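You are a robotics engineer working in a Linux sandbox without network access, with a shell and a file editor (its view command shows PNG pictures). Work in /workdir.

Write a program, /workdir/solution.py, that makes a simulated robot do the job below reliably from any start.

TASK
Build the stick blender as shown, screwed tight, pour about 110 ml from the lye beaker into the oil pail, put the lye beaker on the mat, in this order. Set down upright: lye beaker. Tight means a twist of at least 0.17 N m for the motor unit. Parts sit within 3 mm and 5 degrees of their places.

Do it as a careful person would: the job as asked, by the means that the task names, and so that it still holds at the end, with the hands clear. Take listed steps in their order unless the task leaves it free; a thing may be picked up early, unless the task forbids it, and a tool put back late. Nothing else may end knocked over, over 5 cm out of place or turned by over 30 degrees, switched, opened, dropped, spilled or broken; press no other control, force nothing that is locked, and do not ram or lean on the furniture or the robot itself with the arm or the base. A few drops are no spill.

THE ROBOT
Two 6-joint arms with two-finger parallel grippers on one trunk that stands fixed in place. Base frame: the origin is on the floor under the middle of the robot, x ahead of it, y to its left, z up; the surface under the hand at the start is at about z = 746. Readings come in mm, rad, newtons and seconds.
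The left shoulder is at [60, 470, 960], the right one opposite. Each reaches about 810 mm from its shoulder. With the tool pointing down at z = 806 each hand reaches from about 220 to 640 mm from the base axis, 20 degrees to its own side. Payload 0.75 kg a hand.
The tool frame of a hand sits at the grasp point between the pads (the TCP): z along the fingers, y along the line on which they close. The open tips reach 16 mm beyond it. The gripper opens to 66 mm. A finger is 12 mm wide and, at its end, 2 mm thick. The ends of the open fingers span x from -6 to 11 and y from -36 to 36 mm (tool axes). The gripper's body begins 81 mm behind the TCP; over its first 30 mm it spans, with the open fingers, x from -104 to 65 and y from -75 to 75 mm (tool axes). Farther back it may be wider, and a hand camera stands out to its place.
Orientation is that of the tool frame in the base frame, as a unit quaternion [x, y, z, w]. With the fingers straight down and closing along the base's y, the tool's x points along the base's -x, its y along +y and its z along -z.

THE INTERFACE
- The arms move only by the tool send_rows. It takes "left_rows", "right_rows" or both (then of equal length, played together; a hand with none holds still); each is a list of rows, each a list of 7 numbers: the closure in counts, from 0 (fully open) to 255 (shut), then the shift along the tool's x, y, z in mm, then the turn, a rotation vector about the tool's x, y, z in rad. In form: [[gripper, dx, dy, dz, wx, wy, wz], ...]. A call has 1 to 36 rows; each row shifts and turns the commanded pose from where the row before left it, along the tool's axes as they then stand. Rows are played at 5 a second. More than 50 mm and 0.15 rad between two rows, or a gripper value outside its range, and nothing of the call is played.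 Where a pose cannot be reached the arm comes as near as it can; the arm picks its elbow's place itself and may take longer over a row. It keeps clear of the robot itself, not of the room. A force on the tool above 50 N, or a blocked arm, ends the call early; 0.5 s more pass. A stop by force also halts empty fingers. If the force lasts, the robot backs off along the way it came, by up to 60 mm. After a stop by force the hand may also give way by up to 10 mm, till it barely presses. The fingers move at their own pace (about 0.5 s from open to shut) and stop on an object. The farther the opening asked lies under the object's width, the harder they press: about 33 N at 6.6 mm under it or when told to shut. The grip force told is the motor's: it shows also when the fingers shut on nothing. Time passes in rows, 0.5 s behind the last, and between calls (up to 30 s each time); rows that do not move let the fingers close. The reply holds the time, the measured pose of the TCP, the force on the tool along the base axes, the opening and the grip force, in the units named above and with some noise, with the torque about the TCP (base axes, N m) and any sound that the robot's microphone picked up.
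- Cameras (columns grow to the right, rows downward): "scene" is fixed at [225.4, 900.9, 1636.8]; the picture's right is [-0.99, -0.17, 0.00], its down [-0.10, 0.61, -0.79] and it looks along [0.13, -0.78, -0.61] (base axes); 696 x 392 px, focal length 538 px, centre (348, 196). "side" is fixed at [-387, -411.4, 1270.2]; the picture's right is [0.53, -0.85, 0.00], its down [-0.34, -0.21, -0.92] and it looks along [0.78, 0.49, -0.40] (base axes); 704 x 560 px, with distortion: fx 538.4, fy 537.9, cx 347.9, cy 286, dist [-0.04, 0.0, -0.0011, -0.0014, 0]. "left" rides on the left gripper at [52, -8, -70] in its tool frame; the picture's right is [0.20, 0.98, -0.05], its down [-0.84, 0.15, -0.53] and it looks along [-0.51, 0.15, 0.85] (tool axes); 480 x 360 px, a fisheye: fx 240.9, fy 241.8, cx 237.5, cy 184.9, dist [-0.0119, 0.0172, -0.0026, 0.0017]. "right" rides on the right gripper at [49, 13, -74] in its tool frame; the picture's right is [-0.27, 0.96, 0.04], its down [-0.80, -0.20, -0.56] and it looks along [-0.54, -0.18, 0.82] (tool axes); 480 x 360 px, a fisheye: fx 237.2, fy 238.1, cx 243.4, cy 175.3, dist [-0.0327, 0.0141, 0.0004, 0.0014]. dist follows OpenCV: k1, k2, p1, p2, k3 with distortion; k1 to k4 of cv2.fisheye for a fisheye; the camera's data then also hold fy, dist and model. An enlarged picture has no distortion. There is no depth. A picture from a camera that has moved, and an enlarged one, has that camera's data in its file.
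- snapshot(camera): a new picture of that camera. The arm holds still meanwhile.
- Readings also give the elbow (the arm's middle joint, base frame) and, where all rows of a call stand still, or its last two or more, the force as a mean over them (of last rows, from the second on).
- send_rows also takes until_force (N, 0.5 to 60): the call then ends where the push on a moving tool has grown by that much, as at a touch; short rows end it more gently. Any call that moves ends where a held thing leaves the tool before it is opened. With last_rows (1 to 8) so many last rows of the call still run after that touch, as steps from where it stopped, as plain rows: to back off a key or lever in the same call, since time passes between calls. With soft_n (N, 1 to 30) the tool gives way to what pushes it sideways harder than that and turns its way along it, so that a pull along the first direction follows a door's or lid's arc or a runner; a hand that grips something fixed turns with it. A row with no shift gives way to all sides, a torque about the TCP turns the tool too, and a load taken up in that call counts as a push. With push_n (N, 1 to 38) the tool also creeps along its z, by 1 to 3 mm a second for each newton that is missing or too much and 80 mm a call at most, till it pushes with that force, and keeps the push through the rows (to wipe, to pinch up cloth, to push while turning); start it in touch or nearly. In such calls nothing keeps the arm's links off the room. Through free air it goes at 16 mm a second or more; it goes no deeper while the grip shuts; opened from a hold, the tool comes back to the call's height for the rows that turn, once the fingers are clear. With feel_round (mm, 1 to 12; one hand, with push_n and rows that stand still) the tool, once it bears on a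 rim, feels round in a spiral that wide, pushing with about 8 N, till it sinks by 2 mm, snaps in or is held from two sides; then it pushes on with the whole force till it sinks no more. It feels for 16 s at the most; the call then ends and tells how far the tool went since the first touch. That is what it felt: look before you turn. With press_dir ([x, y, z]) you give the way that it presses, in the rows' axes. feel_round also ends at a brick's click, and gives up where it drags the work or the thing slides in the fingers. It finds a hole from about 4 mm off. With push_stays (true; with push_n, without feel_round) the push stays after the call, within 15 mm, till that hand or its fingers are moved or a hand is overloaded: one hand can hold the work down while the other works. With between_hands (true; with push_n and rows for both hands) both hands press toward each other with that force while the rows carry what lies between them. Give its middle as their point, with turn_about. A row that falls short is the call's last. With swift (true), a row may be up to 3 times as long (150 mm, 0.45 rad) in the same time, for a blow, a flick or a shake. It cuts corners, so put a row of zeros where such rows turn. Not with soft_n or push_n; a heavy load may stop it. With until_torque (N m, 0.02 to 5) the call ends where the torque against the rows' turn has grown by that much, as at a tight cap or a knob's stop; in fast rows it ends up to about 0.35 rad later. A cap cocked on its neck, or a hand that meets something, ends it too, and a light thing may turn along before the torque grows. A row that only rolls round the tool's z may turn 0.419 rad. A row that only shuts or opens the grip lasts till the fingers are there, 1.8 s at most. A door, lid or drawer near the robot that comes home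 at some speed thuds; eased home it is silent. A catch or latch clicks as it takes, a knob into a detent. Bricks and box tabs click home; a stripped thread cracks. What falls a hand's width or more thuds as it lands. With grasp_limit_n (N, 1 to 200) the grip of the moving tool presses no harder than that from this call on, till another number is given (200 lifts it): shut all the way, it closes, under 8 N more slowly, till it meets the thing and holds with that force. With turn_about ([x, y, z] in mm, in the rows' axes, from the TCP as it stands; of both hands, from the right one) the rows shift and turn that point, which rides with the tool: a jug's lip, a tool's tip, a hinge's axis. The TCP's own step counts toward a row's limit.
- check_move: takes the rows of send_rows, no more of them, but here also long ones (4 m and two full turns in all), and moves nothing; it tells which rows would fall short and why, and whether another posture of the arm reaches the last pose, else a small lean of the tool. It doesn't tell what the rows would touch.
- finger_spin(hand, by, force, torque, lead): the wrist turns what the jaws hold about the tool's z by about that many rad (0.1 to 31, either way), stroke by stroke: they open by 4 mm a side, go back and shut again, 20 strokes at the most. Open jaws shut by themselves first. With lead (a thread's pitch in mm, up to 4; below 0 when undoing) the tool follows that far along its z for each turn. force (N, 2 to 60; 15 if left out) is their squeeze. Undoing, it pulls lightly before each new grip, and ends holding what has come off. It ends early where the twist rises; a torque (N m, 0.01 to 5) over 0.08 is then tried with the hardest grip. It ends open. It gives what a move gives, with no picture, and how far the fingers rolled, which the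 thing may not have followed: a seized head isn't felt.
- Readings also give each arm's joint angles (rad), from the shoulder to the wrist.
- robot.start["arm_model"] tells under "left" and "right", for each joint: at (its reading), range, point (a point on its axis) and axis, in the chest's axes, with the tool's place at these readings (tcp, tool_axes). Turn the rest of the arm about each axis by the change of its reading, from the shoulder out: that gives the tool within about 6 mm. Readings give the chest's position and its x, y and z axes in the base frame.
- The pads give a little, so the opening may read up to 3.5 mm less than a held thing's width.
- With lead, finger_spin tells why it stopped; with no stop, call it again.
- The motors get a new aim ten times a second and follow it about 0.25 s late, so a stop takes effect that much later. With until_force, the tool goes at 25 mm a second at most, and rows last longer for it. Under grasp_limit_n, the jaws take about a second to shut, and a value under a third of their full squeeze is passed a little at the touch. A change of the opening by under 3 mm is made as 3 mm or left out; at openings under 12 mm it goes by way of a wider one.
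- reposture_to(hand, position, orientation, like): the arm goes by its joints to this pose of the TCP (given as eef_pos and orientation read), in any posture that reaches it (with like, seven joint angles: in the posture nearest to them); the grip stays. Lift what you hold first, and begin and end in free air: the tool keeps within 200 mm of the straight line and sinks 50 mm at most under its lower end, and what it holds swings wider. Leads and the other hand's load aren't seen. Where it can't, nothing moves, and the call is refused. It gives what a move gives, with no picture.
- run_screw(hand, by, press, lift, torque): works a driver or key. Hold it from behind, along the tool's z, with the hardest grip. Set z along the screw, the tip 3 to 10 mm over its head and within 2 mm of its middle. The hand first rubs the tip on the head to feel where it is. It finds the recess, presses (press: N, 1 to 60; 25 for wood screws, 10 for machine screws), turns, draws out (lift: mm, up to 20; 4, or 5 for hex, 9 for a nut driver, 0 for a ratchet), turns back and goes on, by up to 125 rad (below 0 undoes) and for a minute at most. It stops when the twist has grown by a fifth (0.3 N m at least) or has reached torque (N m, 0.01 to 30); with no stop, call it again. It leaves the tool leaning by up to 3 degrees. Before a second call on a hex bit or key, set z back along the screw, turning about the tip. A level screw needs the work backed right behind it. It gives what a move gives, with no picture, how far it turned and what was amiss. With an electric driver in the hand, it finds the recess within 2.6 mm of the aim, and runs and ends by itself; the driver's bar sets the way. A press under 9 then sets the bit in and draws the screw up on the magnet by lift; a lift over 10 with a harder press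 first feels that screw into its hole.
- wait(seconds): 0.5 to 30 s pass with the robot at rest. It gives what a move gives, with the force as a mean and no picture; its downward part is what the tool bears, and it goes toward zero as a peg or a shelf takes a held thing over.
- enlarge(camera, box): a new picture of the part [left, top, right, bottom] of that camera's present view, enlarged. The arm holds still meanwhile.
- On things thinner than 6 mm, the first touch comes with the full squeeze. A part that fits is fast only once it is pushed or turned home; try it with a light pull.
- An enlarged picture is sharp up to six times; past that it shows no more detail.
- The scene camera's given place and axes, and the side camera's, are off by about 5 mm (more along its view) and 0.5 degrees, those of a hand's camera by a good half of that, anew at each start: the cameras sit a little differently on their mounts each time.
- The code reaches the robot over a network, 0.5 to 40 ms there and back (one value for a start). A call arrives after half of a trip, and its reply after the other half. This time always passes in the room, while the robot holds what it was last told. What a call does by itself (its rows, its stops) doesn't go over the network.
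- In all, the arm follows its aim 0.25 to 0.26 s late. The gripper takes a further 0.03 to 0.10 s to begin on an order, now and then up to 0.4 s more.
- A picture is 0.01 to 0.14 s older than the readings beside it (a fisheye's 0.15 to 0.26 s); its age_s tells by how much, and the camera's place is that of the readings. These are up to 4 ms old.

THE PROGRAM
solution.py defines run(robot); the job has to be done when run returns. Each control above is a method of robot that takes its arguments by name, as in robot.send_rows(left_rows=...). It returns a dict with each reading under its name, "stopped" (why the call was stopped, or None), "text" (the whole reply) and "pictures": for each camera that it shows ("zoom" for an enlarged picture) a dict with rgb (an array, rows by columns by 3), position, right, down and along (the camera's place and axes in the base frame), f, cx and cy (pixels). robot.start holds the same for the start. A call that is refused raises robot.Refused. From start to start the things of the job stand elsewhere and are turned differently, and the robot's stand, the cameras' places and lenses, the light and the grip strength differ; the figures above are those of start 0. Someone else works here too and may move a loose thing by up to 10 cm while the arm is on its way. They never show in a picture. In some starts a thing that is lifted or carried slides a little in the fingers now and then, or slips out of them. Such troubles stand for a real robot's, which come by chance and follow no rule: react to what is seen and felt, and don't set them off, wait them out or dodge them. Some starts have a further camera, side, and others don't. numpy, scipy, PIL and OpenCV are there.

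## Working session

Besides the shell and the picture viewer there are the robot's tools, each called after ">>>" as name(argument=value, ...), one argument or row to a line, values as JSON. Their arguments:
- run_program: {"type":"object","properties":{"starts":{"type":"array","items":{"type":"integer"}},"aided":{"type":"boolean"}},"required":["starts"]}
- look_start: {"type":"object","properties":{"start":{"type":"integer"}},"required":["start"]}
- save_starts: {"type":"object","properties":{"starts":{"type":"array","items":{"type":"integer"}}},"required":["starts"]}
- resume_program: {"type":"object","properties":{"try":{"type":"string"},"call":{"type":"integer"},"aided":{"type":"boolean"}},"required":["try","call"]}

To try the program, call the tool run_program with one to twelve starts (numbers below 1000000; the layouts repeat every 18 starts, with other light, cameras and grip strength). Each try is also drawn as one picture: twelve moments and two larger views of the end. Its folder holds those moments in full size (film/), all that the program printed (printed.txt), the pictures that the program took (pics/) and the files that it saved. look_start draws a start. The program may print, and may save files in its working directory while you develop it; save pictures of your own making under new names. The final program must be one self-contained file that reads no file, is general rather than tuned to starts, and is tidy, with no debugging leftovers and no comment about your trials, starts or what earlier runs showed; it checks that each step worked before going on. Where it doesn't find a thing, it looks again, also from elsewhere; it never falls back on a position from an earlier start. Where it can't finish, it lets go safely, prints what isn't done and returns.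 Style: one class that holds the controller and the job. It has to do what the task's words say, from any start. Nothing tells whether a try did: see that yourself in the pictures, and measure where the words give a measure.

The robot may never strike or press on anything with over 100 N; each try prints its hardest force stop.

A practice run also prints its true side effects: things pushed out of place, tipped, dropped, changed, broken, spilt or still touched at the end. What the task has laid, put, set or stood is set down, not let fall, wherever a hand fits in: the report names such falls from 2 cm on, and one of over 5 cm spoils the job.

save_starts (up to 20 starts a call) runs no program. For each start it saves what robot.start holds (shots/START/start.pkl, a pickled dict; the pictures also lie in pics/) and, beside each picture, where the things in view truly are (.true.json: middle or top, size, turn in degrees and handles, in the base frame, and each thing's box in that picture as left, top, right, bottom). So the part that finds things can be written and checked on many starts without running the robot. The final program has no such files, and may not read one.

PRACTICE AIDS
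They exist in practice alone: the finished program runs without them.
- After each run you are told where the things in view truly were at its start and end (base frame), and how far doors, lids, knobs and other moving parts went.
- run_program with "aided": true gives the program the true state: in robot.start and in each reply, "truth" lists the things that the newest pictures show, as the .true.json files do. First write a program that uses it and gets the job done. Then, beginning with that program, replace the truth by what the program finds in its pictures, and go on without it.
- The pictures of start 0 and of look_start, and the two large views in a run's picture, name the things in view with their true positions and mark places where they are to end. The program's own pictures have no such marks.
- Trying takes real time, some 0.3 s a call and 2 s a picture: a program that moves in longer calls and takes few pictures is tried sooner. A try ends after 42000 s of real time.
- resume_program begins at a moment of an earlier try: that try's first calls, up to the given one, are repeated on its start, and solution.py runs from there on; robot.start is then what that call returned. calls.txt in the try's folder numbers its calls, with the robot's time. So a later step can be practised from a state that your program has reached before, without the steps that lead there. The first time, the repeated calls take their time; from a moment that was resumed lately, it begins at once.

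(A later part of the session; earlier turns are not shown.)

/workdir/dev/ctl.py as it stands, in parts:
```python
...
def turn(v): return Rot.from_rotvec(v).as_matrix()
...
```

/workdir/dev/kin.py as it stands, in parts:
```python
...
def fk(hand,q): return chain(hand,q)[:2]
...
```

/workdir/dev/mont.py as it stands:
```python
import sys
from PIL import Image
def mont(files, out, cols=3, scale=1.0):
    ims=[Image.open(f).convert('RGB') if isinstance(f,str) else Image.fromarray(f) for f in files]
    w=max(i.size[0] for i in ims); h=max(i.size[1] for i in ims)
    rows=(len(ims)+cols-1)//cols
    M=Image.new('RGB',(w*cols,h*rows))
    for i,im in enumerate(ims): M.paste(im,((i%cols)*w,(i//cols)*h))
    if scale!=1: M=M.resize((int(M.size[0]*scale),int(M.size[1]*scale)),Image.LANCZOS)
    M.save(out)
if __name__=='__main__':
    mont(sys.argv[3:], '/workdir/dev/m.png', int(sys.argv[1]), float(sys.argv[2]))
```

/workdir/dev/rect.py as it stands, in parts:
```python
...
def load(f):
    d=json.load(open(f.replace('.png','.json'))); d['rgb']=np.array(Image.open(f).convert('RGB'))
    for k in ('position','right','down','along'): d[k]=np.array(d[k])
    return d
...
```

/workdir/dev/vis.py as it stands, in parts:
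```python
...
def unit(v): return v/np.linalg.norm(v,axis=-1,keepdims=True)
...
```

```bash
cd /workdir && cat dev/vis.py dev/off.py dev/ba.py
```

```text
import numpy as np, cv2
from types import SimpleNamespace as NS
from scipy.spatial.transform import Rotation as Rot
def unit(v): return v/np.linalg.norm(v,axis=-1,keepdims=True)
def turn(v): return Rot.from_rotvec(v).as_matrix()
# profile rows: radius, height, ring weight (0: no visible edge there), 1 if the wall to the next row is an outer wall
PROFILES = {
 'rod': [(0,0,0,0),(16,0,0,0),(16,3,1,0),(6,3,0,0),(4,9,0,1),(4,143.5,0,0),(2.3,146,0,0),(0,146,0,0)],
 'shaft': [(28,0,0,0),(30,0,1,1),(30,18,1,1),(26,28,0,1),(12.5,40,1,1),(12.5,95,1,1),(26,124,0,0),(26,128,1,0),(18,128,1,1),(18,138.5,0,0),(16.5,140,1,0),(4.5,140,1,0),(4.5,120,0,0)],
 'coupling': [(0,0,0,0),(9.6,0,1,1),(9.6,17.5,0,0),(7.6,20,1,0),(0,20,0,0)],
 'motor': [(0,14,0,0),(19,14,0,0),(19.5,0,0,0),(27,0,1,1),(27,13.5,1,1),(27,125,1,0),(19.4,125,1,0),(18,115,0,0),(0,115,0,0)],
 'battery': [(0,0,0,0),(17,0,0,0),(17,10,0,0),(27,10,1,1),(27,43,0,0),(22,48,1,0),(0,48,0,0)],
 'pail': [(0,0,0,0),(64,0,0,1),(74,95.3,1,0),(72,95.3,0,0),(62,3,0,0),(0,3,0,0)],
 'beaker': [(25.3,0,0,1),(28,95.3,1,0)],
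 'jig': [(38,16,1,1),(38,26,1,0),(33,26,1,0),(31,16,0,0),(21,16,0,1),(21,28,0,0),(17.5,28,0,0),(16.5,24,0,0),(0,24,0,0)],
}
SLABS = {'jig': [64.8,64.8,14.6], 'mat': [65,65,3], 'leaflet':[198,143,.5]}
def thing(name,p,R=np.eye(3),s=1.):
    return NS(name=name,p=np.array(p,float),R=np.array(R,float),s=s,profile=np.array(PROFILES.get(name,np.zeros((0,4))),float),slab=np.array(SLABS[name],float) if name in SLABS else None)
def make_view(pic):
    lab=cv2.cvtColor(pic['rgb'].astype(np.float32)/255,cv2.COLOR_RGB2Lab)
    lab=cv2.GaussianBlur(lab,(0,0),0.8)*np.float32([1,1.3,1.3])
    return NS(rgb=pic['rgb'],lab=lab,f=np.array([pic['f'],pic.get('fy',pic['f'])]),c=np.array([pic['cx'],pic['cy']])-0.5,
              model=pic.get('model'),dist=pic.get('dist'),size=np.array(lab.shape[1::-1]),
              p=np.array(pic['position'],float),R=Rot.from_matrix(np.column_stack([pic['right'],pic['down'],pic['along']])).as_matrix())
def pixel(v,Y):
    """camera-frame points to pixels"""
    if v.model=='fisheye':
        r=np.hypot(Y[...,0],Y[...,1])+1e-9; a=np.arctan2(r,Y[...,2]); b=np.minimum(a,1.4)**2; k=v.dist
        xy=Y[...,:2]*(a*(1+b*(k[0]+b*(k[1]+b*(k[2]+b*k[3]))))/r)[...,None]
    else:
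        xy=Y[...,:2]/np.maximum(Y[...,2:],1e-3)
        if v.dist is not None:
            k=v.dist; x,y=xy[...,0],xy[...,1]; b=np.minimum(x*x+y*y,1.5); g=1+b*(k[0]+b*(k[1]+b*k[4]))
            xy=np.stack([x*g+2*k[2]*x*y+k[3]*(b+2*x*x),y*g+k[2]*(b+2*y*y)+2*k[3]*x*y],-1)
    return xy*v.f+v.c
def project(v,X): return pixel(v,(X-v.p)@v.R)
def outline(t,eye,n=48):
    """edge points and tangents of a thing seen from eye"""
    e=(eye-t.p)@t.R/t.s
    X=[];T=[];K=[]
    a=np.arctan2(e[1],e[0]); d=np.hypot(e[0],e[1])
    for i,(r,z,w,wall) in enumerate(t.profile):
        if w:
            m=n if r>8 else n//3
            b=a+(np.arange(m)+.5)*2*np.pi/m
            X.append(np.c_[r*np.cos(b),r*np.sin(b),np.full(m,z)]); T.append(np.c_[-np.sin(b),np.cos(b),np.zeros(m)]); K.append(np.full(m,i))
        if wall:
            r1,z1=t.profile[i+1,:2]; k=(r1-r)/(z1-z); c=(r+k*(e[2]-z))/d
            m=max(2,int(abs(PROFILES[t.name][i+1][1]-PROFILES[t.name][i][1])*n/200)); u=((np.arange(m)+.5)/m)[:,None]
            for sg in (-1,1):
                b=a+sg*np.arccos(np.clip(c,-1,1)); A=np.array([r*np.cos(b),r*np.sin(b),z]); B=np.array([r1*np.cos(b),r1*np.sin(b),z1])
                X.append(A+u*(B-A)); T.append(np.tile(unit(B-A),(m,1))); K.append(np.full(m,100+i if abs(c)<1 else -1))
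    if t.slab is not None:
        C=np.array([[1,1,1],[-1,1,1],[-1,-1,1],[1,-1,1],[1,1,1]])*t.slab; m=n//3; u=((np.arange(m)+.5)/m*.92+.04)[:,None]
        for A,B in zip(C,C[1:]):
            X.append(A+u*(B-A)); T.append(np.tile(unit(B-A),(m,1))); K.append(np.full(m,200))
    return t.p+t.s*np.vstack(X)@t.R.T, np.vstack(T)@t.R.T, np.concatenate(K)
def hidden(t,X,eye,grow=0.):
    """which of the points X are hidden from eye by the thing"""
    A=(X-t.p)@t.R/t.s; D=(eye-t.p)@t.R/t.s-A; L=np.linalg.norm(D,axis=1); D=D/L[:,None]
    out=np.zeros(len(X),bool)
    with np.errstate(all='ignore'):
        for (r,z,_,_),(r1,z1,_,_) in zip(t.profile,t.profile[1:]):
            if abs(z1-z)<.3:
                s=(z-A[:,2])/D[:,2]; q=np.hypot(A[:,0]+s*D[:,0],A[:,1]+s*D[:,1])
                out|=(s>1.5)&(s<L)&(q>min(r,r1))&(q<max(r,r1)+grow); continue
            k=(r1-r)/(z1-z); q=r+grow-.05+k*(A[:,2]-z)
            a=D[:,0]**2+D[:,1]**2-(k*D[:,2])**2; b=A[:,0]*D[:,0]+A[:,1]*D[:,1]-q*k*D[:,2]; c=A[:,0]**2+A[:,1]**2-q*q
            root=np.sqrt(b*b-a*c)
            for s in ((-b+root)/a,(-b-root)/a):
                h=A[:,2]+s*D[:,2]; out|=(s>1.5)&(s<L)&(h>min(z,z1))&(h<max(z,z1))
        if t.slab is not None:
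            u=(t.slab*[-1,-1,0]-A)/D; w=(t.slab-A)/D
            near=np.minimum(u,w).max(1); far=np.maximum(u,w).min(1)
            out|=(far>np.maximum(near,0)+.5)&(near<L)&(far>1.5)
    return out
def visible(v,t,others,n=48):
    X,T,K=outline(t,v.p,n)
    Y=(X-v.p)@v.R; u=pixel(v,Y)
    ok=(K>=0)&(Y[:,2]>5)&(u>3).all(1)&(u<v.size-4).all(1)
    if v.model=='fisheye': ok&=np.hypot(*(u-v.size/2).T)<235
    if getattr(v,'mask',None) is not None: ok[ok]=~v.mask[u[ok,1].astype(int),u[ok,0].astype(int)]
    for o in others:
        if o.name!='beaker' and ok.any(): ok[ok]=~hidden(o,X[ok],v.p,0 if o is t else 1.5)
    return X,T,K,ok
def match(v,X,T,sigma):
    """nearest strong edge across each model edge: pixel, normal, offset (px), strength"""
    u=project(v,X); d=unit(project(v,X+.3*T)-u); n=np.c_[-d[:,1],d[:,0]]
    L=int(np.ceil(2.5*np.max(sigma)))+2
    s=np.arange(-L,L+1)
    g=(u[:,None,None]+s[None,:,None,None]*n[:,None,None]+np.array([-2,0,2.])[None,None,:,None]*d[:,None,None]).astype(np.float32)
    c=cv2.remap(v.lab,g.reshape(len(u),-1,2),None,cv2.INTER_LINEAR,borderMode=cv2.BORDER_REPLICATE).reshape(len(u),len(s),3,3)
    m=c.mean(2); G=np.linalg.norm(m[:,2:]-m[:,:-2],axis=2)/2
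    along=np.linalg.norm(c[:,1:-1,2]-c[:,1:-1,0],axis=2)/4
    peak=(G[:,1:-1]>=G[:,:-2])&(G[:,1:-1]>G[:,2:])&(G[:,1:-1]>2*along[:,1:-1])
    S=np.sqrt(G[:,1:-1])*peak*np.exp(-.5*(s[2:-2]/np.reshape(sigma,(-1,1)))**2)*np.clip(G[:,1:-1]/v.noise-1,0,1)
    j=S.argmax(1); i=np.arange(len(u)); a,b,c=G[i,j],G[i,j+1],G[i,j+2]
    off=s[2:-2][j]+np.clip(.5*(a-c)/np.minimum(a-2*b+c,-1e-6),-.5,.5)
    return u,n,off,np.where(S[i,j]>0,np.clip(b/v.noise/2-.5,0,1),0)
def noise(v):
    g=np.linalg.norm(v.lab[::3,2:]-v.lab[::3,:-2],axis=2)/2
    v.noise=max(.45,1.5*float(np.median(g[v.lab[::3,2:,0]>15])))
def pixel_gradient(v,X,n):
    """world gradient of the pixel coordinate along n"""
    u=project(v,X)
    return np.stack([((project(v,X+.05*e)-u)*n).sum(1)/.05 for e in np.eye(3)],1)
import json, pickle, glob, os, numpy as np, cv2, sys
from PIL import Image
from mont import mont
from vis import *
import kin
np.set_printoptions(precision=2,suppress=True,linewidth=200)
NAMES={'beater rod':'rod','blender shaft':'shaft','drive coupling':'coupling','motor unit':'motor','battery pack':'battery','lye beaker':'beaker','oil pail':'pail','mat':'mat'}
def loadpic(f):
    d=json.load(open(f.replace('.png','.json'))); d['rgb']=np.array(Image.open(f).convert('RGB'))
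    for k in ('position','right','down','along'): d[k]=np.array(d[k])
    return d
def loadview(f):
    v=make_view(loadpic(f)); noise(v); v.file=f; return v
def truth_things(T):
    z0=T['oil pail']['foot_top_z'][0]; s=(T['beater rod']['size'][2]+T['blender shaft']['size'][2]+T['motor unit']['size'][2])/(146+140+125)
    W={}
    for k,n in NAMES.items():
        t=T[k]; c=np.array(t.get('centre',t.get('top'))); R=kin.rz(np.radians(t['yaw']))
        W[n]=thing(n,[c[0],c[1],z0],R,s if n not in('beaker','pail','mat') else 1.)
    return W,z0,s
def draw(v,W,k=1,col=(255,255,0)):
    im=cv2.resize(v.rgb,None,fx=k,fy=k,interpolation=cv2.INTER_CUBIC)
    for t in W:
        X,T,K,ok=visible(v,t,W)
        for u in project(v,X[ok]): 
            x,y=((u+.5)*k).astype(int); im[y,x]=col
            if k>1: im[y-1:y+1,x-1:x+1]=col
    return im
def ray(v,u):
    y=np.array([*((np.array(u)-v.c)/v.f),1.])
    for _ in range(30): y[:2]+=(u-pixel(v,y))/v.f
    return v.R@y
def onplane(v,u,z):
    d=ray(v,u); return v.p+d*(z-v.p[2])/d[2]
def drawres(v,W,sg=3,k=1,occ=None):
    im=cv2.resize(v.rgb,None,fx=k,fy=k,interpolation=cv2.INTER_CUBIC)
    for t in W:
        X,T,K,ok=visible(v,t,occ or W)
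        if ok.sum()<3: continue
        u,n,off,w=match(v,X[ok],T[ok],sg)
        for a,b,o,ww in zip(u,n,off,w):
            p=tuple(((a+.5)*k).astype(int).tolist()); q=tuple(((a+.5+5*o*b*(ww>0))*k).astype(int).tolist())
            cv2.line(im,p,q,(255,255,0) if ww>0 else (255,0,255),1)
    return im
from off import *
import copy, time
def coarse(v,W,rng=8,roll=5):
    X=[];T=[]
    for t in W:
        x,tt,K,ok=visible(v,t,W,24); X.append(x[ok]); T.append(tt[ok])
    X=np.vstack(X);T=np.vstack(T)
    u=project(v,X); d=unit(project(v,X+T)-u)
    _,i=np.unique((u//4).astype(int),axis=0,return_index=True); X=X[i]; d=d[i]
    b=(np.round(np.arctan2(d[:,0],-d[:,1])/np.pi*8).astype(int))%8
    gx=cv2.Sobel(v.lab,-1,1,0)/8; gy=cv2.Sobel(v.lab,-1,0,1)/8
    M=[]
    for k in range(8):
        a=k*np.pi/8; g=np.linalg.norm(gx*np.cos(a)+gy*np.sin(a),axis=2)-1.5*np.linalg.norm(-gx*np.sin(a)+gy*np.cos(a),axis=2)
        g=np.clip(g/5,0,1).astype(np.float32); g=cv2.GaussianBlur(g,(0,0),1.2); M.append(g-cv2.GaussianBlur(g,(0,0),8))
    M=np.array(M); Y=(X-v.p)@v.R
    g=np.radians(np.array([(a,b_,c) for a in np.arange(-rng,rng+.1,.5) for b_ in np.arange(-rng,rng+.1,.5) for c in np.arange(-roll,roll+.1,1.25)]))
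    U=pixel(v,np.einsum('nj,kji->kni',Y,turn(g))); U=np.clip(np.round(U),0,v.size-1).astype(int)
    S=M[b[None],U[...,1],U[...,0]].mean(1); k=S.argmax()
    return v.R@turn(g[k]),S[k]
def fingermask(v):
    m=(v.lab[...,0]<13).astype(np.uint8); m=cv2.morphologyEx(m,cv2.MORPH_OPEN,np.ones((7,7)))
    n,l,st,_=cv2.connectedComponentsWithStats(m); big=np.where(st[:,4]>2500)[0]; m=np.isin(l,big[big>0]).astype(np.uint8)
    v.mask=cv2.dilate(m,np.ones((13,13)))>0
def apply(t,key,d):
    if key in 'xyz': t.p=t.p+d*np.eye(3)['xyz'.index(key)]
    elif key=='yaw': t.R=kin.rz(d/50)@t.R
    elif key=='lean': t.R=t.R@kin.rx(d/50)
    elif key=='tx': t.R=kin.rx(d/50)@t.R
    elif key=='ty': t.R=kin.ry(d/50)@t.R
    elif key=='s': t.s+=d/100
    elif key=='sq': t.slab[:2]+=d
    elif key[:4]=='slab': t.slab[int(key[4])]+=d
    elif key[0]=='r': t.profile[eval(key[1:]),0]+=d
    elif key[0]=='h': t.profile[eval(key[1:]),1]+=d
def solve(scenes,params,sig,prior_cam=(30,.1),stats=False):
    """scenes: list of (W, shots); shots: list of lists of views; params: name->NS(uses=[(thing,key)],sd,val)"""
    P=list(params.values()); shots=[s for W,S in scenes for s in S]; n=len(P)+6*len(shots)
    H=np.zeros((n,n)); g=np.zeros(n); uses={}; st={}
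    for i,p in enumerate(P):
        H[i,i]+=1/p.sd**2; g[i]-=p.val/p.sd**2
        for t,key in p.uses: uses.setdefault(id(t),[]).append((i,key))
    k=len(P); tot=[]
    for W,S in scenes:
        for shot in S:
            ci=list(range(k,k+6)); k+=6; H[ci,ci]+=np.repeat(1/np.array(prior_cam)**2,3); good=[]
            for v in shot:
                for t in W:
                    X,T,K,ok=visible(v,t,W)
                    if ok.sum()<5: continue
                    zoom=v.f[0]/shot[0].f[0]; sg=max(1.,sig*zoom**.8)
                    u,nn,off,w=match(v,X[ok],T[ok],sg); G=pixel_gradient(v,X[ok],nn)
                    J=[-G,-np.cross(X[ok]-v.p,G)]; idx=list(ci)
                    for i,key in uses.get(id(t),[]):
                        t2=copy.deepcopy(t); apply(t2,key,.01); J.append(((outline(t2,v.p)[0]-X)[ok]*G).sum(1)[:,None]/.01); idx.append(i)
                    J=np.hstack(J); good.append((abs(off)<1.2)&(w>0))
                    mm=np.linalg.norm(G,axis=1)
                    w=w/(1+(off/(.5*sg))**2)**2/(1+(.5*mm)**2)
                    H[np.ix_(idx,idx)]+=J.T@(J*w[:,None]); g[idx]+=J.T@(w*off)
                    if stats and zoom>1:
                        for kk in np.unique(K[ok]): st.setdefault((t.name,kk),[]).append(good[-1][K[ok]==kk])
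            shot[0].good=np.concatenate(good).mean() if good else 0; tot.append(shot[0].good); shot[0].H=H[np.ix_(ci,ci)].copy()
    d=np.linalg.solve(H,g)*1.3
    for i,p in enumerate(P):
        p.val+=d[i]
        for t,key in p.uses: apply(t,key,d[i])
    for j,shot in enumerate(shots):
        e=d[len(P)+6*j:][:6]
        for v in shot: v.p=v.p+e[:3]; v.R=turn(e[3:])@v.R
    if stats: print({f'{k[0]}{k[1]}':round(float(np.concatenate(x).mean()),2) for k,x in st.items()})
    return np.array(tot)
def par(uses,sd): return NS(uses=uses,sd=sd,val=0.)
def load_shots(r):
    shots=[]
    for f in sorted(glob.glob(r+'pics/*.png')):
        b=os.path.basename(f); n=int(b[:3]); cam=b[4:-4]
        if n==0: continue
        v=loadview(f); v.n=n
        if cam!='zoom': shots.append([v]); v.cam=cam
        else: shots[-1].append(v)
        if shots[-1][0].cam in('left','right'): fingermask(v)
        v.p0=v.p.copy(); v.R0=v.R.copy()
    return shots
```

```bash
cd /workdir && cat dev/e5.py dev/t4.py dev/plot.py dev/mont.py && ls runs && python3 dev/mont.py 2 1 shots/3/pics/000_scene.png shots/3/pics/000_side.png shots/3/pics/000_left.png shots/3/pics/000_right.png
```

```text
def job(c):
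    c.cal3(); h='left'; a=c.arm[h]
    c.jump('right',ik('right',np.array([330,-480,1100.]),tool(0,1.0))[0])
    out={}
    q=c.joints(h,np.array([442,83,930.]),tool(-0.5,0.75)); c.jump(h,q); d=np.array([.02,.06,.04,.03,.03,.03])
    def rec(n): out.setdefault(n,[]).append((a.cmd,a.q))
    for k in range(12): c.play(h,[q-d]); c.play(h,[q-d/2,q]); rec('repeat rows')
    for k in range(12): c.jump(h,q-d); c.jump(h,q); rec('repeat jump')
    for k in range(12): c.play(h,[a.cmd+1e-6]); rec('tiny')
    for k in range(40): c.jump(h,a.cmd+.0005); rec('jump ramp')
    for name,dp,dr in (('x',[.25,0,0],[0,0,0]),('rz',[0,0,0],[0,0,.001]),):
        for k in range(40):
            P,R=fk(h,a.cmd); c.play(h,[min(ik(h,P+dp,turn(dr)@R),key=lambda q:abs(q-a.cmd).sum())]); rec(name)
    pickle.dump(out,open('out.pkl','wb'))
from off import *
from plot import plot
o=np.array(pickle.load(open('../runs/007_start3/out.pkl','rb'))); h='left'
def rnd(x,s): return np.round(x/s)*s
def axes(R,i,j,s):
    a=unit(rnd(R[:,i],s)); b=rnd(R[:,j],s); b=unit(b-a*(a@b)); M=np.zeros((3,3)); M[:,i]=a; M[:,j]=b; k=3-i-j; M[:,k]=np.cross(M[:,(k+1)%3],M[:,(k+2)%3]); return M
H={'none':lambda R:R}
for s in (.01,.005,.002,.001):
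    H[f'quat{s}']=lambda R,s=s:Rot.from_quat(rnd(Rot.from_matrix(R).as_quat(),s)).as_matrix()
    H[f'rv{s}']=lambda R,s=s:turn(rnd(Rot.from_matrix(R).as_rotvec(),s))
    for i,j in ((2,0),(2,1)): H[f'ax{i}{j}{s}']=lambda R,s=s,i=i,j=j:axes(R,i,j,s)
for s in (.01,np.pi/180,np.pi/360,np.pi/1800):
    for e in ('xyz','XYZ','ZYZ'): H[f'eul{e}{s:.4f}']=lambda R,s=s,e=e:Rot.from_euler(e,rnd(Rot.from_matrix(R).as_euler(e),s)).as_matrix()
part=o[84:156]; y=part[:,1,3]-part[:,1,5]; res=[]
for n,f in H.items():
    for ps in (1e-6,.5,1,2):
        Q=np.array([min(kin.ik(h,rnd(kin.fk(h,c)[0],ps),f(kin.fk(h,c)[1])),key=lambda q:abs(q-c).sum()) for c in part[:,0]])
        res.append((np.corrcoef(np.diff(Q[:,3]-Q[:,5])+1e-9*np.random.randn(71),np.diff(y))[0,1],n,ps))
print(sorted(res)[-5:])
ims=[]
for part in (o[:84],o[84:]):
    P=np.array([[kin.fk(h,q)[0] for q in x] for x in part]); R0=kin.fk(h,part[0,0])[1]
    A=np.array([[Rot.from_matrix(R0.T@kin.fk(h,q)[1]).as_rotvec()*1e3 for q in x] for x in part])
    for j in range(3): ims.append(plot(np.arange(84),P[:,:,j],f'p{j}',w=600,h=200))
    for j in range(3): ims.append(plot(np.arange(84),A[:,:,j],f'r{j}',w=600,h=200))
mont(ims,'m.png',3)
import numpy as np, cv2
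COL=[(220,0,0),(0,150,0),(0,0,255),(200,120,0),(150,0,150),(0,150,150)]
def plot(x,Y,title='',w=340,h=260,line=True):
    im=np.full((h,w,3),255,np.uint8); Y=np.array(Y,float).reshape(len(x),-1); x=np.array(x,float)
    lo,hi=np.nanmin(Y),np.nanmax(Y); hi+=1e-9
    for k in range(Y.shape[1]):
        p=np.c_[40+(x-x.min())/(np.ptp(x)+1e-9)*(w-50),h-20-(Y[:,k]-lo)/(hi-lo)*(h-40)].astype(np.int32)
        if line: cv2.polylines(im,[p],False,COL[k%6],1,cv2.LINE_AA)
        for u in p: cv2.circle(im,tuple(map(int,u)),2,COL[k%6],-1)
    for t,u in ((title,(60,12)),('%.2f'%hi,(0,24)),('%.2f'%lo,(0,h-20)),('%.2f'%x.min(),(30,h-4)),('%.2f'%x.max(),(w-45,h-4))): cv2.putText(im,t,u,0,.4,(0,0,0),1,cv2.LINE_AA)
    return im
import sys
from PIL import Image
def mont(files, out, cols=3, scale=1.0):
    ims=[Image.open(f).convert('RGB') if isinstance(f,str) else Image.fromarray(f) for f in files]
    w=max(i.size[0] for i in ims); h=max(i.size[1] for i in ims)
    rows=(len(ims)+cols-1)//cols
    M=Image.new('RGB',(w*cols,h*rows))
    for i,im in enumerate(ims): M.paste(im,((i%cols)*w,(i//cols)*h))
    if scale!=1: M=M.resize((int(M.size[0]*scale),int(M.size[1]*scale)),Image.LANCZOS)
    M.save(out)
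if __name__=='__main__':
    mont(sys.argv[3:], '/workdir/dev/m.png', int(sys.argv[1]), float(sys.argv[2]))
002_start0
003_start0
004_start12
004_start15
004_start3
005_start3
006_start3
007_start3
008_start3
```

View /workdir/dev/m.png

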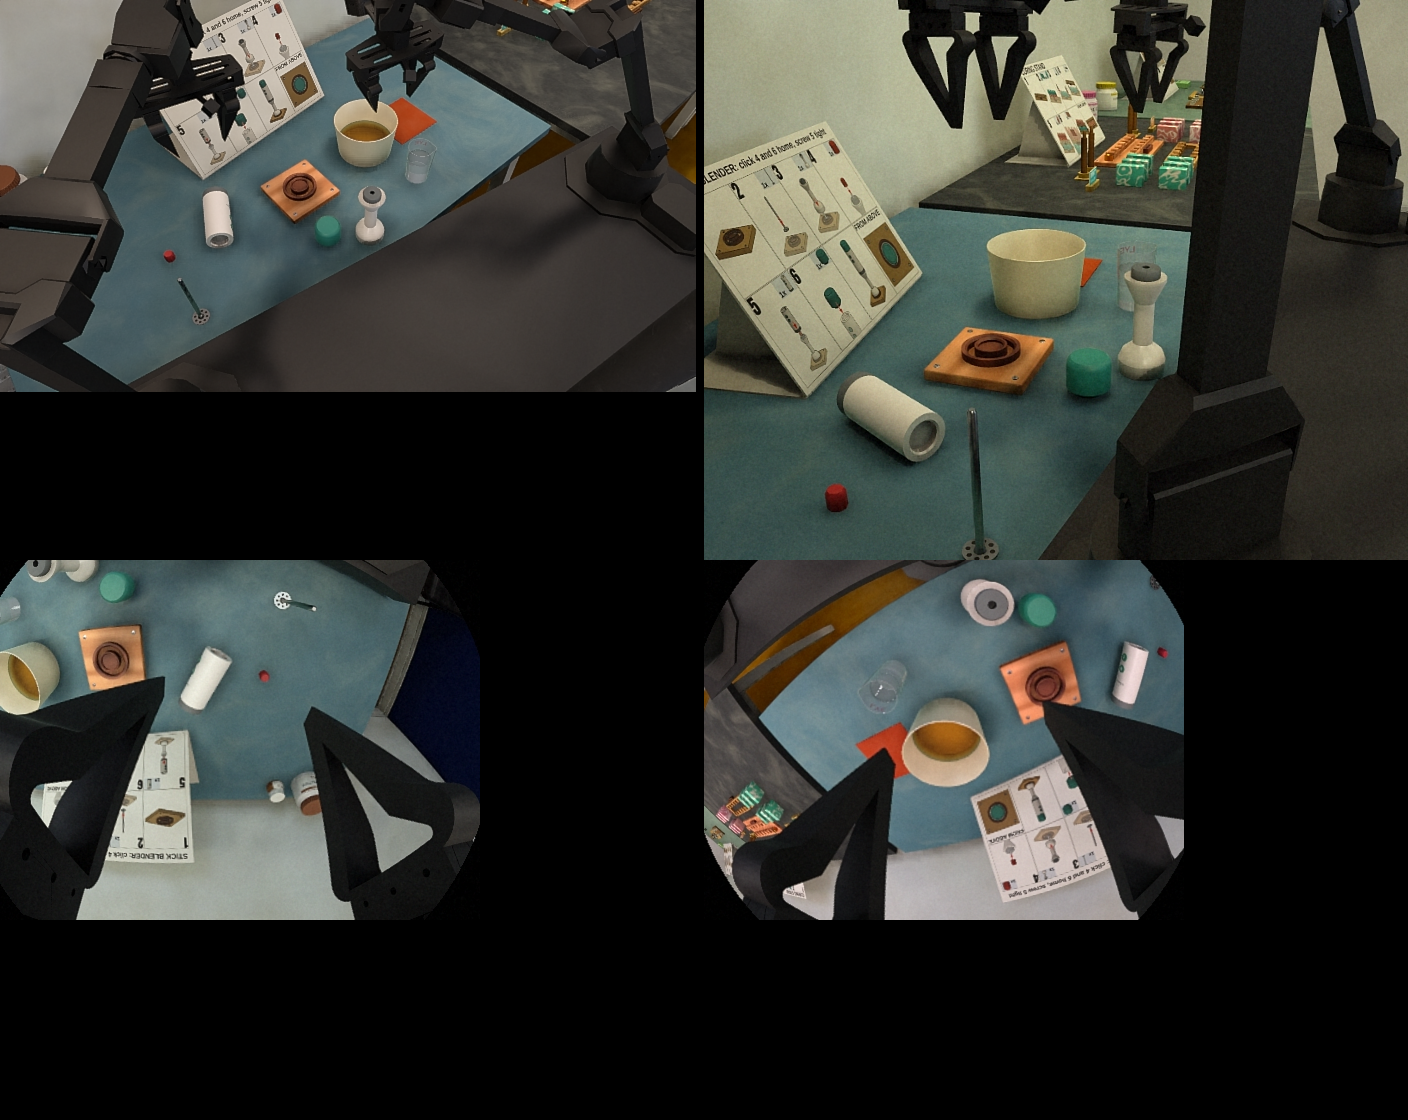

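```bash
cd /workdir/dev && cat > t5.py <<'E'
from off import *
o=pickle.load(open('../runs/008_start3/out.pkl','rb'))
np.set_printoptions(precision=1)
for k in ('repeat rows','repeat jump'):
    x=np.array(o[k]); print(k); print((x[:,1]-x[:,1].mean(0))*1e3)
for k in ('jump ramp','x','rz'):
    x=np.array(o[k]); print(k); d=np.diff(x[:,1],axis=0)*1e3
    for i,r in enumerate(d):
        if abs(r).max()>.5: print(i,r)
E
python3 t5.py
```

```text
repeat rows
[[  3.1   0.4  -1.5   0.5  -3.3   8.8]
 [  0.4  -4.    6.3   4.3  -3.5  -3.2]
 [ -0.2   2.5  -5.9  -1.7   0.6  -2.3]
 [  2.5   2.2   2.4   2.2  -3.9  -0.4]
 [ -0.9   0.5  -1.6  -1.7   2.3  -0.3]
 [  2.3  -0.7  -0.8  -8.8   3.3  15.7]
 [  4.4  -1.6  -4.8 -25.5  -1.6  27.8]
 [  2.8   1.5   1.3   0.3  -3.3  -0.2]
 [ -1.    0.6  -1.    2.5  -1.6  -7.1]
 [ -4.8   2.3  -4.5  -1.7   5.4   1.7]
 [ -3.9  -2.5   4.5  12.2   3.5 -17.4]
 [ -4.6  -1.    5.6  17.4   2.2 -23.2]]
repeat jump
[[ -0.2   1.2  -3.2 -10.2   3.4   7.1]
 [  0.3  -0.6  -1.6 -17.1   3.2  16.1]
 [  0.6  -0.7   1.5   3.9  -2.7  -4.9]
 [  1.5  -0.1  -3.4 -13.5   1.3  19.7]
 [  0.6  -0.8   1.7  -3.1  -2.6   0.1]
 [ -0.3  -0.1   2.5  10.6  -2.3 -12.1]
 [ -1.1  -0.5   0.4   3.7   1.1  -3. ]
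 [ -0.9   0.8   2.2  17.8  -2.3 -17. ]
 [  0.4   1.3  -3.   -6.3   1.3   7. ]
 [ -0.9  -0.3   2.2  12.9  -0.8 -11.8]
 [  0.1   0.   -1.6  -8.2   0.8   7. ]
 [ -0.   -0.3   2.4   9.5  -0.5  -8.2]]
jump ramp
0 [ 1.9  2.   0.8 -0.2  0.1  3.9]
1 [ 0.1  1.9  1.7 -6.9  7.   0.1]
2 [-0.   1.2 -0.3  0.9 -0.1 -0.2]
3 [ 0.2  1.   0.3 12.3  2.  -5.7]
4 [ -0.6   0.   -0.3 -20.1   1.8  22.9]
5 [ 0.6 -0.   0.  -2.1  0.  -0.1]
6 [1.6 0.3 0.1 3.2 0.1 0.2]
8 [ 1.3 -0.2  0.9  7.  -0.2 -7. ]
10 [  1.7   1.1   0.3 -10.5  -0.1  13.6]
11 [ 1.5  0.1 -0.2  0.  -0.1  0. ]
13 [-0.1  3.3  0.1 -1.8  3.3  7.2]
15 [ 0.3 -0.1  0.1  4.1 -0.  -1.9]
17 [ 1.7  0.1  3.8  7.1 -0.  -7.9]
18 [ 0.5  0.2 -0.1  0.1  0.   0. ]
19 [  2.4   1.7   0.1 -11.1  -1.9  13.9]
20 [ 1.1 -0.  -0.  -0.2  0.  -0.2]
21 [ -0.2   0.9  -0.   24.2   0.1 -19.8]
22 [-0.6  1.6  1.4  4.1  5.5 -6.9]
23 [  0.2   0.3   0.2 -12.3   0.2  10.7]
25 [ 0.3  0.4  1.7  4.9  0.2 -2.1]
26 [  2.1   0.1   0.1 -15.8  -1.7  19.2]
27 [-0.3  1.4 -0.5  4.   1.8 -3.1]
28 [ 1.9  0.1  0.3  1.6 -1.8 -0.3]
29 [ 0.2 -0.1 -0.  -3.6  6.8  7.3]
30 [-0.2  2.1 -0.3  1.9 -0.2  2. ]
32 [ 1.1  0.1  0.1  1.9 -0.  -2. ]
33 [ 0.4 -0.4  4.2  8.1  0.2 -9. ]
35 [  0.8   2.2   0.1 -10.2  -1.6  10.8]
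36 [ 1.2  0.   0.   0.1 -0.   0.1]
37 [ 1.6  0.3  0.2  1.8 -0.2 -0.1]
x
1 [ 2.2  0.5 -0.  -1.7  0.3  3.1]
2 [ 0.1  2.5 -0.7  6.9  6.6 -3.1]
3 [-0.   1.5 -0.  -0.1  0.2 -0. ]
7 [ 1.1  0.5  0.5 -5.  -0.2  5. ]
10 [ 1.2  3.   0.1  0.9 -1.5 -0.1]
11 [ 0.   0.1 -0.  -0.9 -0.   0.1]
13 [ 1.5  1.7  0.1 -3.7  0.2  5.2]
14 [ 0.5 -0.   0.  -0.3 -0.4  1.8]
18 [ 0.8  2.2 -4.  -3.1  0.2  4.9]
23 [ 2.2  2.4 -3.7 -6.7 -0.1  7.2]
26 [ 0.6  2.6 -3.3 -2.2 -0.2  3. ]
28 [  2.   -0.5  -3.6 -10.8   0.1  11.1]
29 [ 0.2  2.3 -0.2  2.   0.2 -0.1]
30 [-0.4  1.4 -4.7 -5.  -0.3  5.1]
32 [ 0.5  1.9 -0.4  2.2  0.1 -1.9]
35 [ 1.9  2.1 -3.  -2.   0.1  2.1]
rz
3 [-0.1  0.9 -1.4  1.9  0.1 -8. ]
4 [-0.1  0.1  0.1  1.7 -0.  -0.2]
6 [ 0.1  0.  -0.2  1.4  0.1 -5.6]
10 [ -1.1   0.4  -0.1  17.6   6.9 -21.2]
19 [ 0.6  2.1 -3.9 -1.9  0.1  0. ]
20 [ -1.8   0.1  -2.6 -10.   14.2   1.9]
21 [-1.5  1.4 -1.7  0.1  0.4  0.1]
26 [ 0.2  2.3  0.1  2.7  0.  -0.3]
28 [-0.   0.1 -0.1 -2.9 -0.2  0.2]
30 [ -3.5  -0.   -2.5  10.3  11.4 -16.7]
31 [ 0.1  0.1  0.1  1.7  0.2 -0.4]
```

```bash
cd /workdir/dev && cat > t6.py <<'E'
from off import *
L=pickle.load(open('../runs/008_start3/log.pkl','rb')); h='left'
def rv(R): return Rot.from_matrix(R).as_rotvec()
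print([(l[0],l[1][:4]) for l in L[:60]])
def meas(l): return np.array(l[3][h+'_eef_pos']),kin.fk(h,l[4][h][0])[1]
for name,idx in (('rows',range(3,26,2)),('rowsA',range(2,26,2)),('jump',range(27,50,2)),('jumpA',range(26,50,2))):
    print(name)
    for i in idx:
        P0,R0=meas(L[i-1]); P1,R1=meas(L[i]); Pc,Rc=kin.fk(h,L[i][4][h][1])
        print(Pc-P0,R0.T@(Pc-P0),rv(Rc@R0.T)*100,'|',P1-Pc,rv(R1@Rc.T)*100, L[i][3]['t']-L[i-1][3]['t'])
print(L[5][3]['text'])
E
python3 t6.py
```

```text
[(1, 'repo'), (2, 'repo'), (3, 'send'), (4, 'send'), (5, 'send'), (6, 'send'), (7, 'send'), (8, 'send'), (9, 'send'), (10, 'send'), (11, 'send'), (12, 'send'), (13, 'send'), (14, 'send'), (15, 'send'), (16, 'send'), (17, 'send'), (18, 'send'), (19, 'send'), (20, 'send'), (21, 'send'), (22, 'send'), (23, 'send'), (24, 'send'), (25, 'send'), (26, 'send'), (27, 'repo'), (28, 'repo'), (29, 'repo'), (30, 'repo'), (31, 'repo'), (32, 'repo'), (33, 'repo'), (34, 'repo'), (35, 'repo'), (36, 'repo'), (37, 'repo'), (38, 'repo'), (39, 'repo'), (40, 'repo'), (41, 'repo'), (42, 'repo'), (43, 'repo'), (44, 'repo'), (45, 'repo'), (46, 'repo'), (47, 'repo'), (48, 'repo'), (49, 'repo'), (50, 'repo'), (51, 'send'), (52, 'send'), (53, 'send'), (54, 'send'), (55, 'send'), (56, 'send'), (57, 'send'), (58, 'send'), (59, 'send'), (60, 'send')]
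rows
[  4.15  16.22 -18.61] [15.71 17.93  7.64] [ 8.16 -0.45 -0.08] | [-0.05 -1.12 -0.59] [-0.16 -0.2  -0.83] 1.0
[  5.85  18.32 -19.71] [16.02 20.72  8.52] [ 8.26 -0.57 -0.17] | [-2.45 -0.42 -1.19] [-0.46  0.23 -0.51] 1.0000000000000009
[  5.05  16.32 -18.21] [14.96 18.39  7.87] [ 8.11 -0.22  0.16] | [-0.65 -2.52 -0.39] [-0.86  0.24 -0.04] 1.0
[  4.05  17.12 -18.41] [15.87 18.63  7.05] [ 8.14 -0.38 -0.01] | [-1.05 -0.52 -2.99] [-0.24  0.4  -0.41] 1.0999999999999996
[  4.35  17.32 -17.71] [15.12 18.95  6.71] [ 8.38 -0.7  -0.2 ] | [-1.55 -1.72 -1.09] [-0.43  0.32 -0.13] 1.0999999999999996
[  5.25  15.02 -19.21] [15.12 17.58  9.21] [ 8.58 -0.62 -0.33] | [-0.75 -0.12 -1.29] [ 0.26  0.16 -0.44] 1.0999999999999979
[  2.75  14.02 -20.31] [17.3  15.48  8.84] [ 7.93 -0.47 -0.07] | [-0.15 -1.32  0.51] [-0.61  0.47 -0.48] 0.9000000000000021
[  5.65  15.92 -18.11] [14.38 18.36  8.34] [ 8.26 -0.45  0.2 ] | [-0.75 -0.62 -2.39] [-0.43  0.4  -0.26] 1.0999999999999979
[  5.55  16.62 -18.41] [14.76 19.    8.2 ] [ 8.45 -0.53 -0.25] | [-1.75 -2.22 -0.99] [-0.87  0.33 -0.17] 0.9000000000000021
[  5.45  16.42 -18.31] [14.76 18.7   8.21] [ 8.08 -0.3  -0.26] | [-2.45 -3.22 -1.09] [-0.16  0.18 -0.45] 1.0
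[  5.55  16.92 -17.91] [14.47 19.2   7.77] [ 8.33 -0.58 -0.23] | [-2.95 -1.12 -1.29] [-0.46  0.24  0.06] 1.0
[  6.25  15.32 -18.51] [14.07 18.24  9.29] [ 8.49 -0.52 -0.46] | [-3.25 -1.42 -2.29] [-0.44  0.28  0.02] 1.0
rowsA
[ -5.08 -23.39  51.28] [-41.95 -24.07 -29.38] [-14.11  -3.3   -1.33] | [ -0.22   5.69 -31.28] [5.44 3.51 0.57] 1.0
[ -3.88 -20.79  50.48] [-41.62 -21.29 -28.47] [-13.45  -2.77   0.17] | [ -1.92   3.59 -30.18] [5.34 3.63 0.66] 1.0999999999999996
[ -1.48 -21.49  51.08] [-43.54 -20.99 -27.16] [-13.15  -3.23  -0.12] | [ -1.12   5.59 -31.68] [5.5  3.26 0.36] 0.8999999999999986
[ -3.28 -19.39  50.28] [-41.15 -20.23 -28.5 ] [-12.74  -3.27  -0.58] | [ -0.12   4.79 -31.48] [5.46 3.43 0.52] 0.9000000000000004
[ -2.88 -21.39  52.88] [-43.92 -21.6  -29.44] [-13.37  -3.4   -0.21] | [ -0.42   4.59 -32.18] [5.22 3.76 0.68] 0.9000000000000004
[ -2.38 -20.19  50.98] [-42.44 -20.34 -28.25] [-13.17  -3.34  -0.5 ] | [ -1.32   6.89 -30.68] [5.01 3.69 0.8 ] 1.1000000000000014
[ -3.18 -21.79  51.18] [-42.7  -21.76 -28.42] [-13.87  -3.16  -0.2 ] | [  1.18   7.89 -29.58] [5.67 3.52 0.57] 1.0
[ -3.78 -20.59  49.38] [-40.54 -21.41 -27.83] [-13.    -3.47  -0.13] | [ -1.72   5.99 -31.78] [5.34 3.49 0.3 ] 1.0
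[ -3.18 -21.29  52.28] [-43.25 -21.74 -29.22] [-13.17  -3.41  -0.36] | [ -1.62   5.29 -31.48] [5.14 3.6  0.74] 1.0
[ -2.18 -19.69  50.88] [-42.33 -19.99 -28.1 ] [-12.73  -3.35  -0.45] | [ -1.52   5.49 -31.58] [5.52 3.37 0.77] 0.8999999999999986
[ -1.48 -18.69  50.98] [-42.58 -18.41 -28.26] [-13.45  -3.18  -0.19] | [ -1.62   4.99 -31.98] [5.26 3.65 0.71] 1.0
[ -0.98 -20.79  51.18] [-43.61 -20.19 -27.27] [-13.14  -3.28  -0.69] | [ -2.32   6.59 -31.38] [5.1  3.61 0.94] 0.9000000000000021
jump
[  4.85  16.72 -19.31] [15.92 18.78  8.39] [ 8.   -0.56 -0.3 ] | [-0.95 -2.32  0.01] [-0.73  0.5  -0.1 ] 0.8000000000000007
[  4.45  17.02 -18.71] [15.83 18.74  7.62] [ 7.86 -0.34 -0.23] | [-1.35 -2.02  0.01] [-0.54  0.6  -0.31] 0.8000000000000007
[  4.45  16.32 -18.51] [15.5  18.16  7.69] [ 8.21 -0.45  0.13] | [-1.05 -2.12  0.11] [-0.97  0.18 -0.38] 0.7999999999999972
[  4.65  17.02 -19.01] [15.94 18.91  7.82] [ 8.27 -0.36  0.08] | [-0.35 -2.22  0.61] [-0.36  0.14 -0.75] 0.7999999999999972
[  4.45  16.22 -19.31] [16.02 18.16  8.34] [ 8.07 -0.66 -0.26] | [-1.45 -2.02 -0.19] [-1.01  0.46 -0.32] 0.8000000000000043
[  4.25  16.62 -19.11] [16.06 18.44  7.86] [ 8.32 -0.94  0.03] | [-1.35 -2.02 -0.39] [-0.91  0.11 -0.32] 0.7999999999999972
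[  4.65  16.62 -18.91] [15.74 18.56  7.96] [ 8.2  -0.54  0.09] | [-1.35 -2.42  0.21] [-0.65  0.08 -0.4 ] 0.7999999999999972
[  4.55  16.62 -18.81] [15.79 18.43  7.88] [ 7.84 -0.32  0.11] | [-1.35 -2.32 -0.29] [-0.81 -0.14 -0.45] 0.7999999999999972
[  4.45  16.62 -18.71] [15.59 18.53  7.75] [ 8.41 -1.02 -0.26] | [-0.75 -2.42  0.11] [-0.65  0.26 -0.38] 0.8000000000000043
[  4.45  16.42 -18.81] [15.72 18.29  7.87] [ 8.16 -0.71  0.11] | [-1.35 -2.12 -0.09] [-0.72 -0.08 -0.42] 0.7999999999999972
[  4.65  17.12 -19.21] [16.09 19.    8.01] [ 8.   -0.45 -0.26] | [-1.05 -2.52  0.11] [-0.78  0.39 -0.35] 0.7999999999999972
[  4.25  16.52 -18.71] [15.78 18.26  7.66] [ 8.17 -0.38 -0.33] | [-1.15 -1.62 -0.39] [-0.62  0.02 -0.37] 0.8999999999999986
jumpA
[ -0.68 -20.49  52.18] [-44.43 -19.81 -27.87] [-13.16  -3.31  -0.64] | [ -0.92   5.19 -30.58] [5.6  3.63 0.8 ] 0.7999999999999972
[ -2.98 -19.59  49.88] [-41.02 -20.25 -28.08] [-12.88  -3.52  -0.51] | [ -0.52   4.89 -31.18] [5.74 3.41 0.74] 0.8000000000000007
[ -2.58 -19.89  49.88] [-41.35 -20.24 -27.77] [-13.06  -3.61  -0.3 ] | [ -0.52   5.59 -31.38] [5.4  3.49 0.36] 0.8000000000000007
[ -2.88 -19.79  49.78] [-41.21 -20.38 -27.66] [-12.64  -3.19  -0.24] | [ -0.72   4.89 -30.88] [5.33 3.41 0.42] 0.8000000000000043
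[ -3.58 -19.69  49.28] [-40.45 -20.33 -27.93] [-13.25  -3.11   0.11] | [ -0.52   5.69 -30.58] [5.53 3.73 0.74] 0.8999999999999986
[ -2.48 -19.89  50.08] [-41.61 -20.37 -27.65] [-12.6   -3.47  -0.29] | [ -0.32   5.29 -30.78] [5.29 3.99 0.44] 0.7999999999999972
[ -2.58 -19.89  50.28] [-41.8  -20.3  -27.77] [-12.69  -3.12  -0.32] | [ -0.72   5.29 -30.98] [5.41 3.58 0.4 ] 0.8000000000000043
[ -2.58 -19.49  49.68] [-41.25 -19.8  -27.58] [-12.95  -3.08  -0.24] | [ -0.62   5.29 -31.08] [5.76 3.36 0.4 ] 0.8000000000000043
[ -2.58 -19.59  50.18] [-41.73 -19.92 -27.76] [-12.8   -2.87  -0.2 ] | [ -0.52   5.29 -31.18] [5.19 4.08 0.71] 0.8999999999999986
[ -3.18 -19.49  49.78] [-40.91 -20.15 -28.09] [-12.95  -3.26  -0.24] | [ -0.52   5.49 -31.08] [5.45 3.75 0.37] 0.7999999999999972
[ -2.58 -19.79  49.98] [-41.62 -20.06 -27.6 ] [-12.89  -2.92  -0.23] | [ -0.72   4.79 -30.68] [5.6  3.52 0.76] 0.8000000000000043
[ -2.88 -19.39  49.78] [-41.01 -20.   -27.94] [-12.83  -3.39  -0.27] | [ -0.32   5.39 -31.18] [5.43 3.46 0.83] 0.8000000000000043
t: 8.8
left_eef_pos: [434.2, 79.7, 930.2]
left_orientation: [0.228, 0.886, -0.117, 0.386]
left_contact_force: [0.5, -1.0, 2.6]
left_ft_torque: [-0.28, 0.03, -0.15]
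left_finger_gap: 65.9
left_gripper_force: 0.1
left_joint angles: [0.901, 0.309, 0.0, 1.834, -0.929, 0.326, 1.19]
left_elbow: [152.0, 354.1, 1228.0]
right_eef_pos: [330.8, -479.8, 1095.4]
right_orientation: [-0.002, 0.962, 0.0, 0.271]
right_contact_force: [6.9, -0.9, 5.8]
right_ft_torque: [0.09, 0.36, 0.04]
right_finger_gap: 65.9
right_gripper_force: 0.0
right_joint angles: [-0.061, -0.641, 0.0, 2.112, 0.038, 1.122, -0.072]
right_elbow: [-70.9, -461.9, 1235.9]
left joints allow a turn about the tool's z of: [4.189, -1.92]
chest position: [0.0, 0.1, 960.0]
chest axes: [[1.0, 0.0, 0.0], [0.0, 1.0, 0.0], [0.0, 0.0, 1.0]]
```

```bash
cd /workdir/dev && cat > t6.py <<'E'
from off import *
L=pickle.load(open('../runs/008_start3/log.pkl','rb')); h='left'
def rv(R): return Rot.from_matrix(R).as_rotvec()
def meas(l): return np.array(l[3][h+'_eef_pos']),kin.fk(h,l[4][h][0])[1]
def rnd(x,s): return np.round(x/s)*s
def axes(R,i,j,s):
    a=unit(rnd(R[:,i],s)); b=rnd(R[:,j],s); b=unit(b-a*(a@b)); M=np.zeros((3,3)); M[:,i]=a; M[:,j]=b; k=3-i-j; M[:,k]=np.cross(M[:,(k+1)%3],M[:,(k+2)%3]); return M
H={}
for s in (.01,.005,.002,.001):
    H[f'quat{s}']=lambda R,s=s:Rot.from_quat(rnd(Rot.from_matrix(R).as_quat(),s)).as_matrix()
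    H[f'rv{s}']=lambda R,s=s:turn(rnd(Rot.from_matrix(R).as_rotvec(),s))
    H[f'mat{s}']=lambda R,s=s:Rot.from_matrix(rnd(R,s)).as_matrix()
    for i,j in ((2,0),(2,1),(0,1),(1,2),(0,2)): H[f'ax{i}{j}{s}']=lambda R,s=s,i=i,j=j:axes(R,i,j,s)
for s in (.01,np.pi/180,np.pi/360,np.pi/1800):
    H[f'rv{s:.4f}']=lambda R,s=s:turn(rnd(Rot.from_matrix(R).as_rotvec(),s))
    for e in ('xyz','XYZ','ZYZ','ZXZ','zxy'): H[f'eul{e}{s:.4f}']=lambda R,s=s,e=e:Rot.from_euler(e,rnd(Rot.from_matrix(R).as_euler(e),s)).as_matrix()
import warnings; warnings.simplefilter('ignore')
for groups in ((range(3,26,2),range(2,26,2)),(range(27,50,2),range(26,50,2))):
    res=[]
    for n,f in H.items():
        for mode,g in dict(meas=lambda R0,Rc:Rc@f(R0).T@R0,measT=lambda R0,Rc:R0@f(R0).T@Rc,relB=lambda R0,Rc:f(Rc@R0.T)@R0,relT=lambda R0,Rc:R0@f(R0.T@Rc)).items():
            A=[];B=[]
            for idx in groups:
                a=[];b=[]
                for i in idx:
                    P0,R0=meas(L[i-1]); P1,R1=meas(L[i]); Pc,Rc=kin.fk(h,L[i][4][h][1])
                    a.append(rv(R1@Rc.T)); b.append(rv(g(R0,Rc)@Rc.T))
                A.append(a-np.mean(a,0)); B.append(b-np.mean(b,0))
            A=np.ravel(A);B=np.ravel(B); res.append((round(np.corrcoef(A,B)[0,1],2),n,mode,round(B.std()/A.std(),2)))
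    print(sorted(res)[-4:],sorted(res)[:2])
E
python3 t6.py
```

```text
[(np.float64(0.27), 'ax120.005', 'meas', np.float64(0.67)), (np.float64(0.27), 'ax120.005', 'measT', np.float64(0.67)), (np.float64(0.29), 'ax210.005', 'meas', np.float64(0.6)), (np.float64(0.3), 'ax210.005', 'measT', np.float64(0.6))] [(np.float64(-0.35), 'eulZXZ0.0017', 'relT', np.float64(0.22)), (np.float64(-0.35), 'eulZYZ0.0017', 'relT', np.float64(0.22))]
[(np.float64(0.24), 'ax120.002', 'relB', np.float64(0.3)), (np.float64(0.25), 'mat0.002', 'relB', np.float64(0.25)), (np.float64(0.35), 'ax020.001', 'meas', np.float64(0.15)), (np.float64(0.36), 'ax020.001', 'measT', np.float64(0.15))] [(np.float64(-0.26), 'rv0.0087', 'meas', np.float64(1.14)), (np.float64(-0.26), 'rv0.0087', 'measT', np.float64(1.14))]
```

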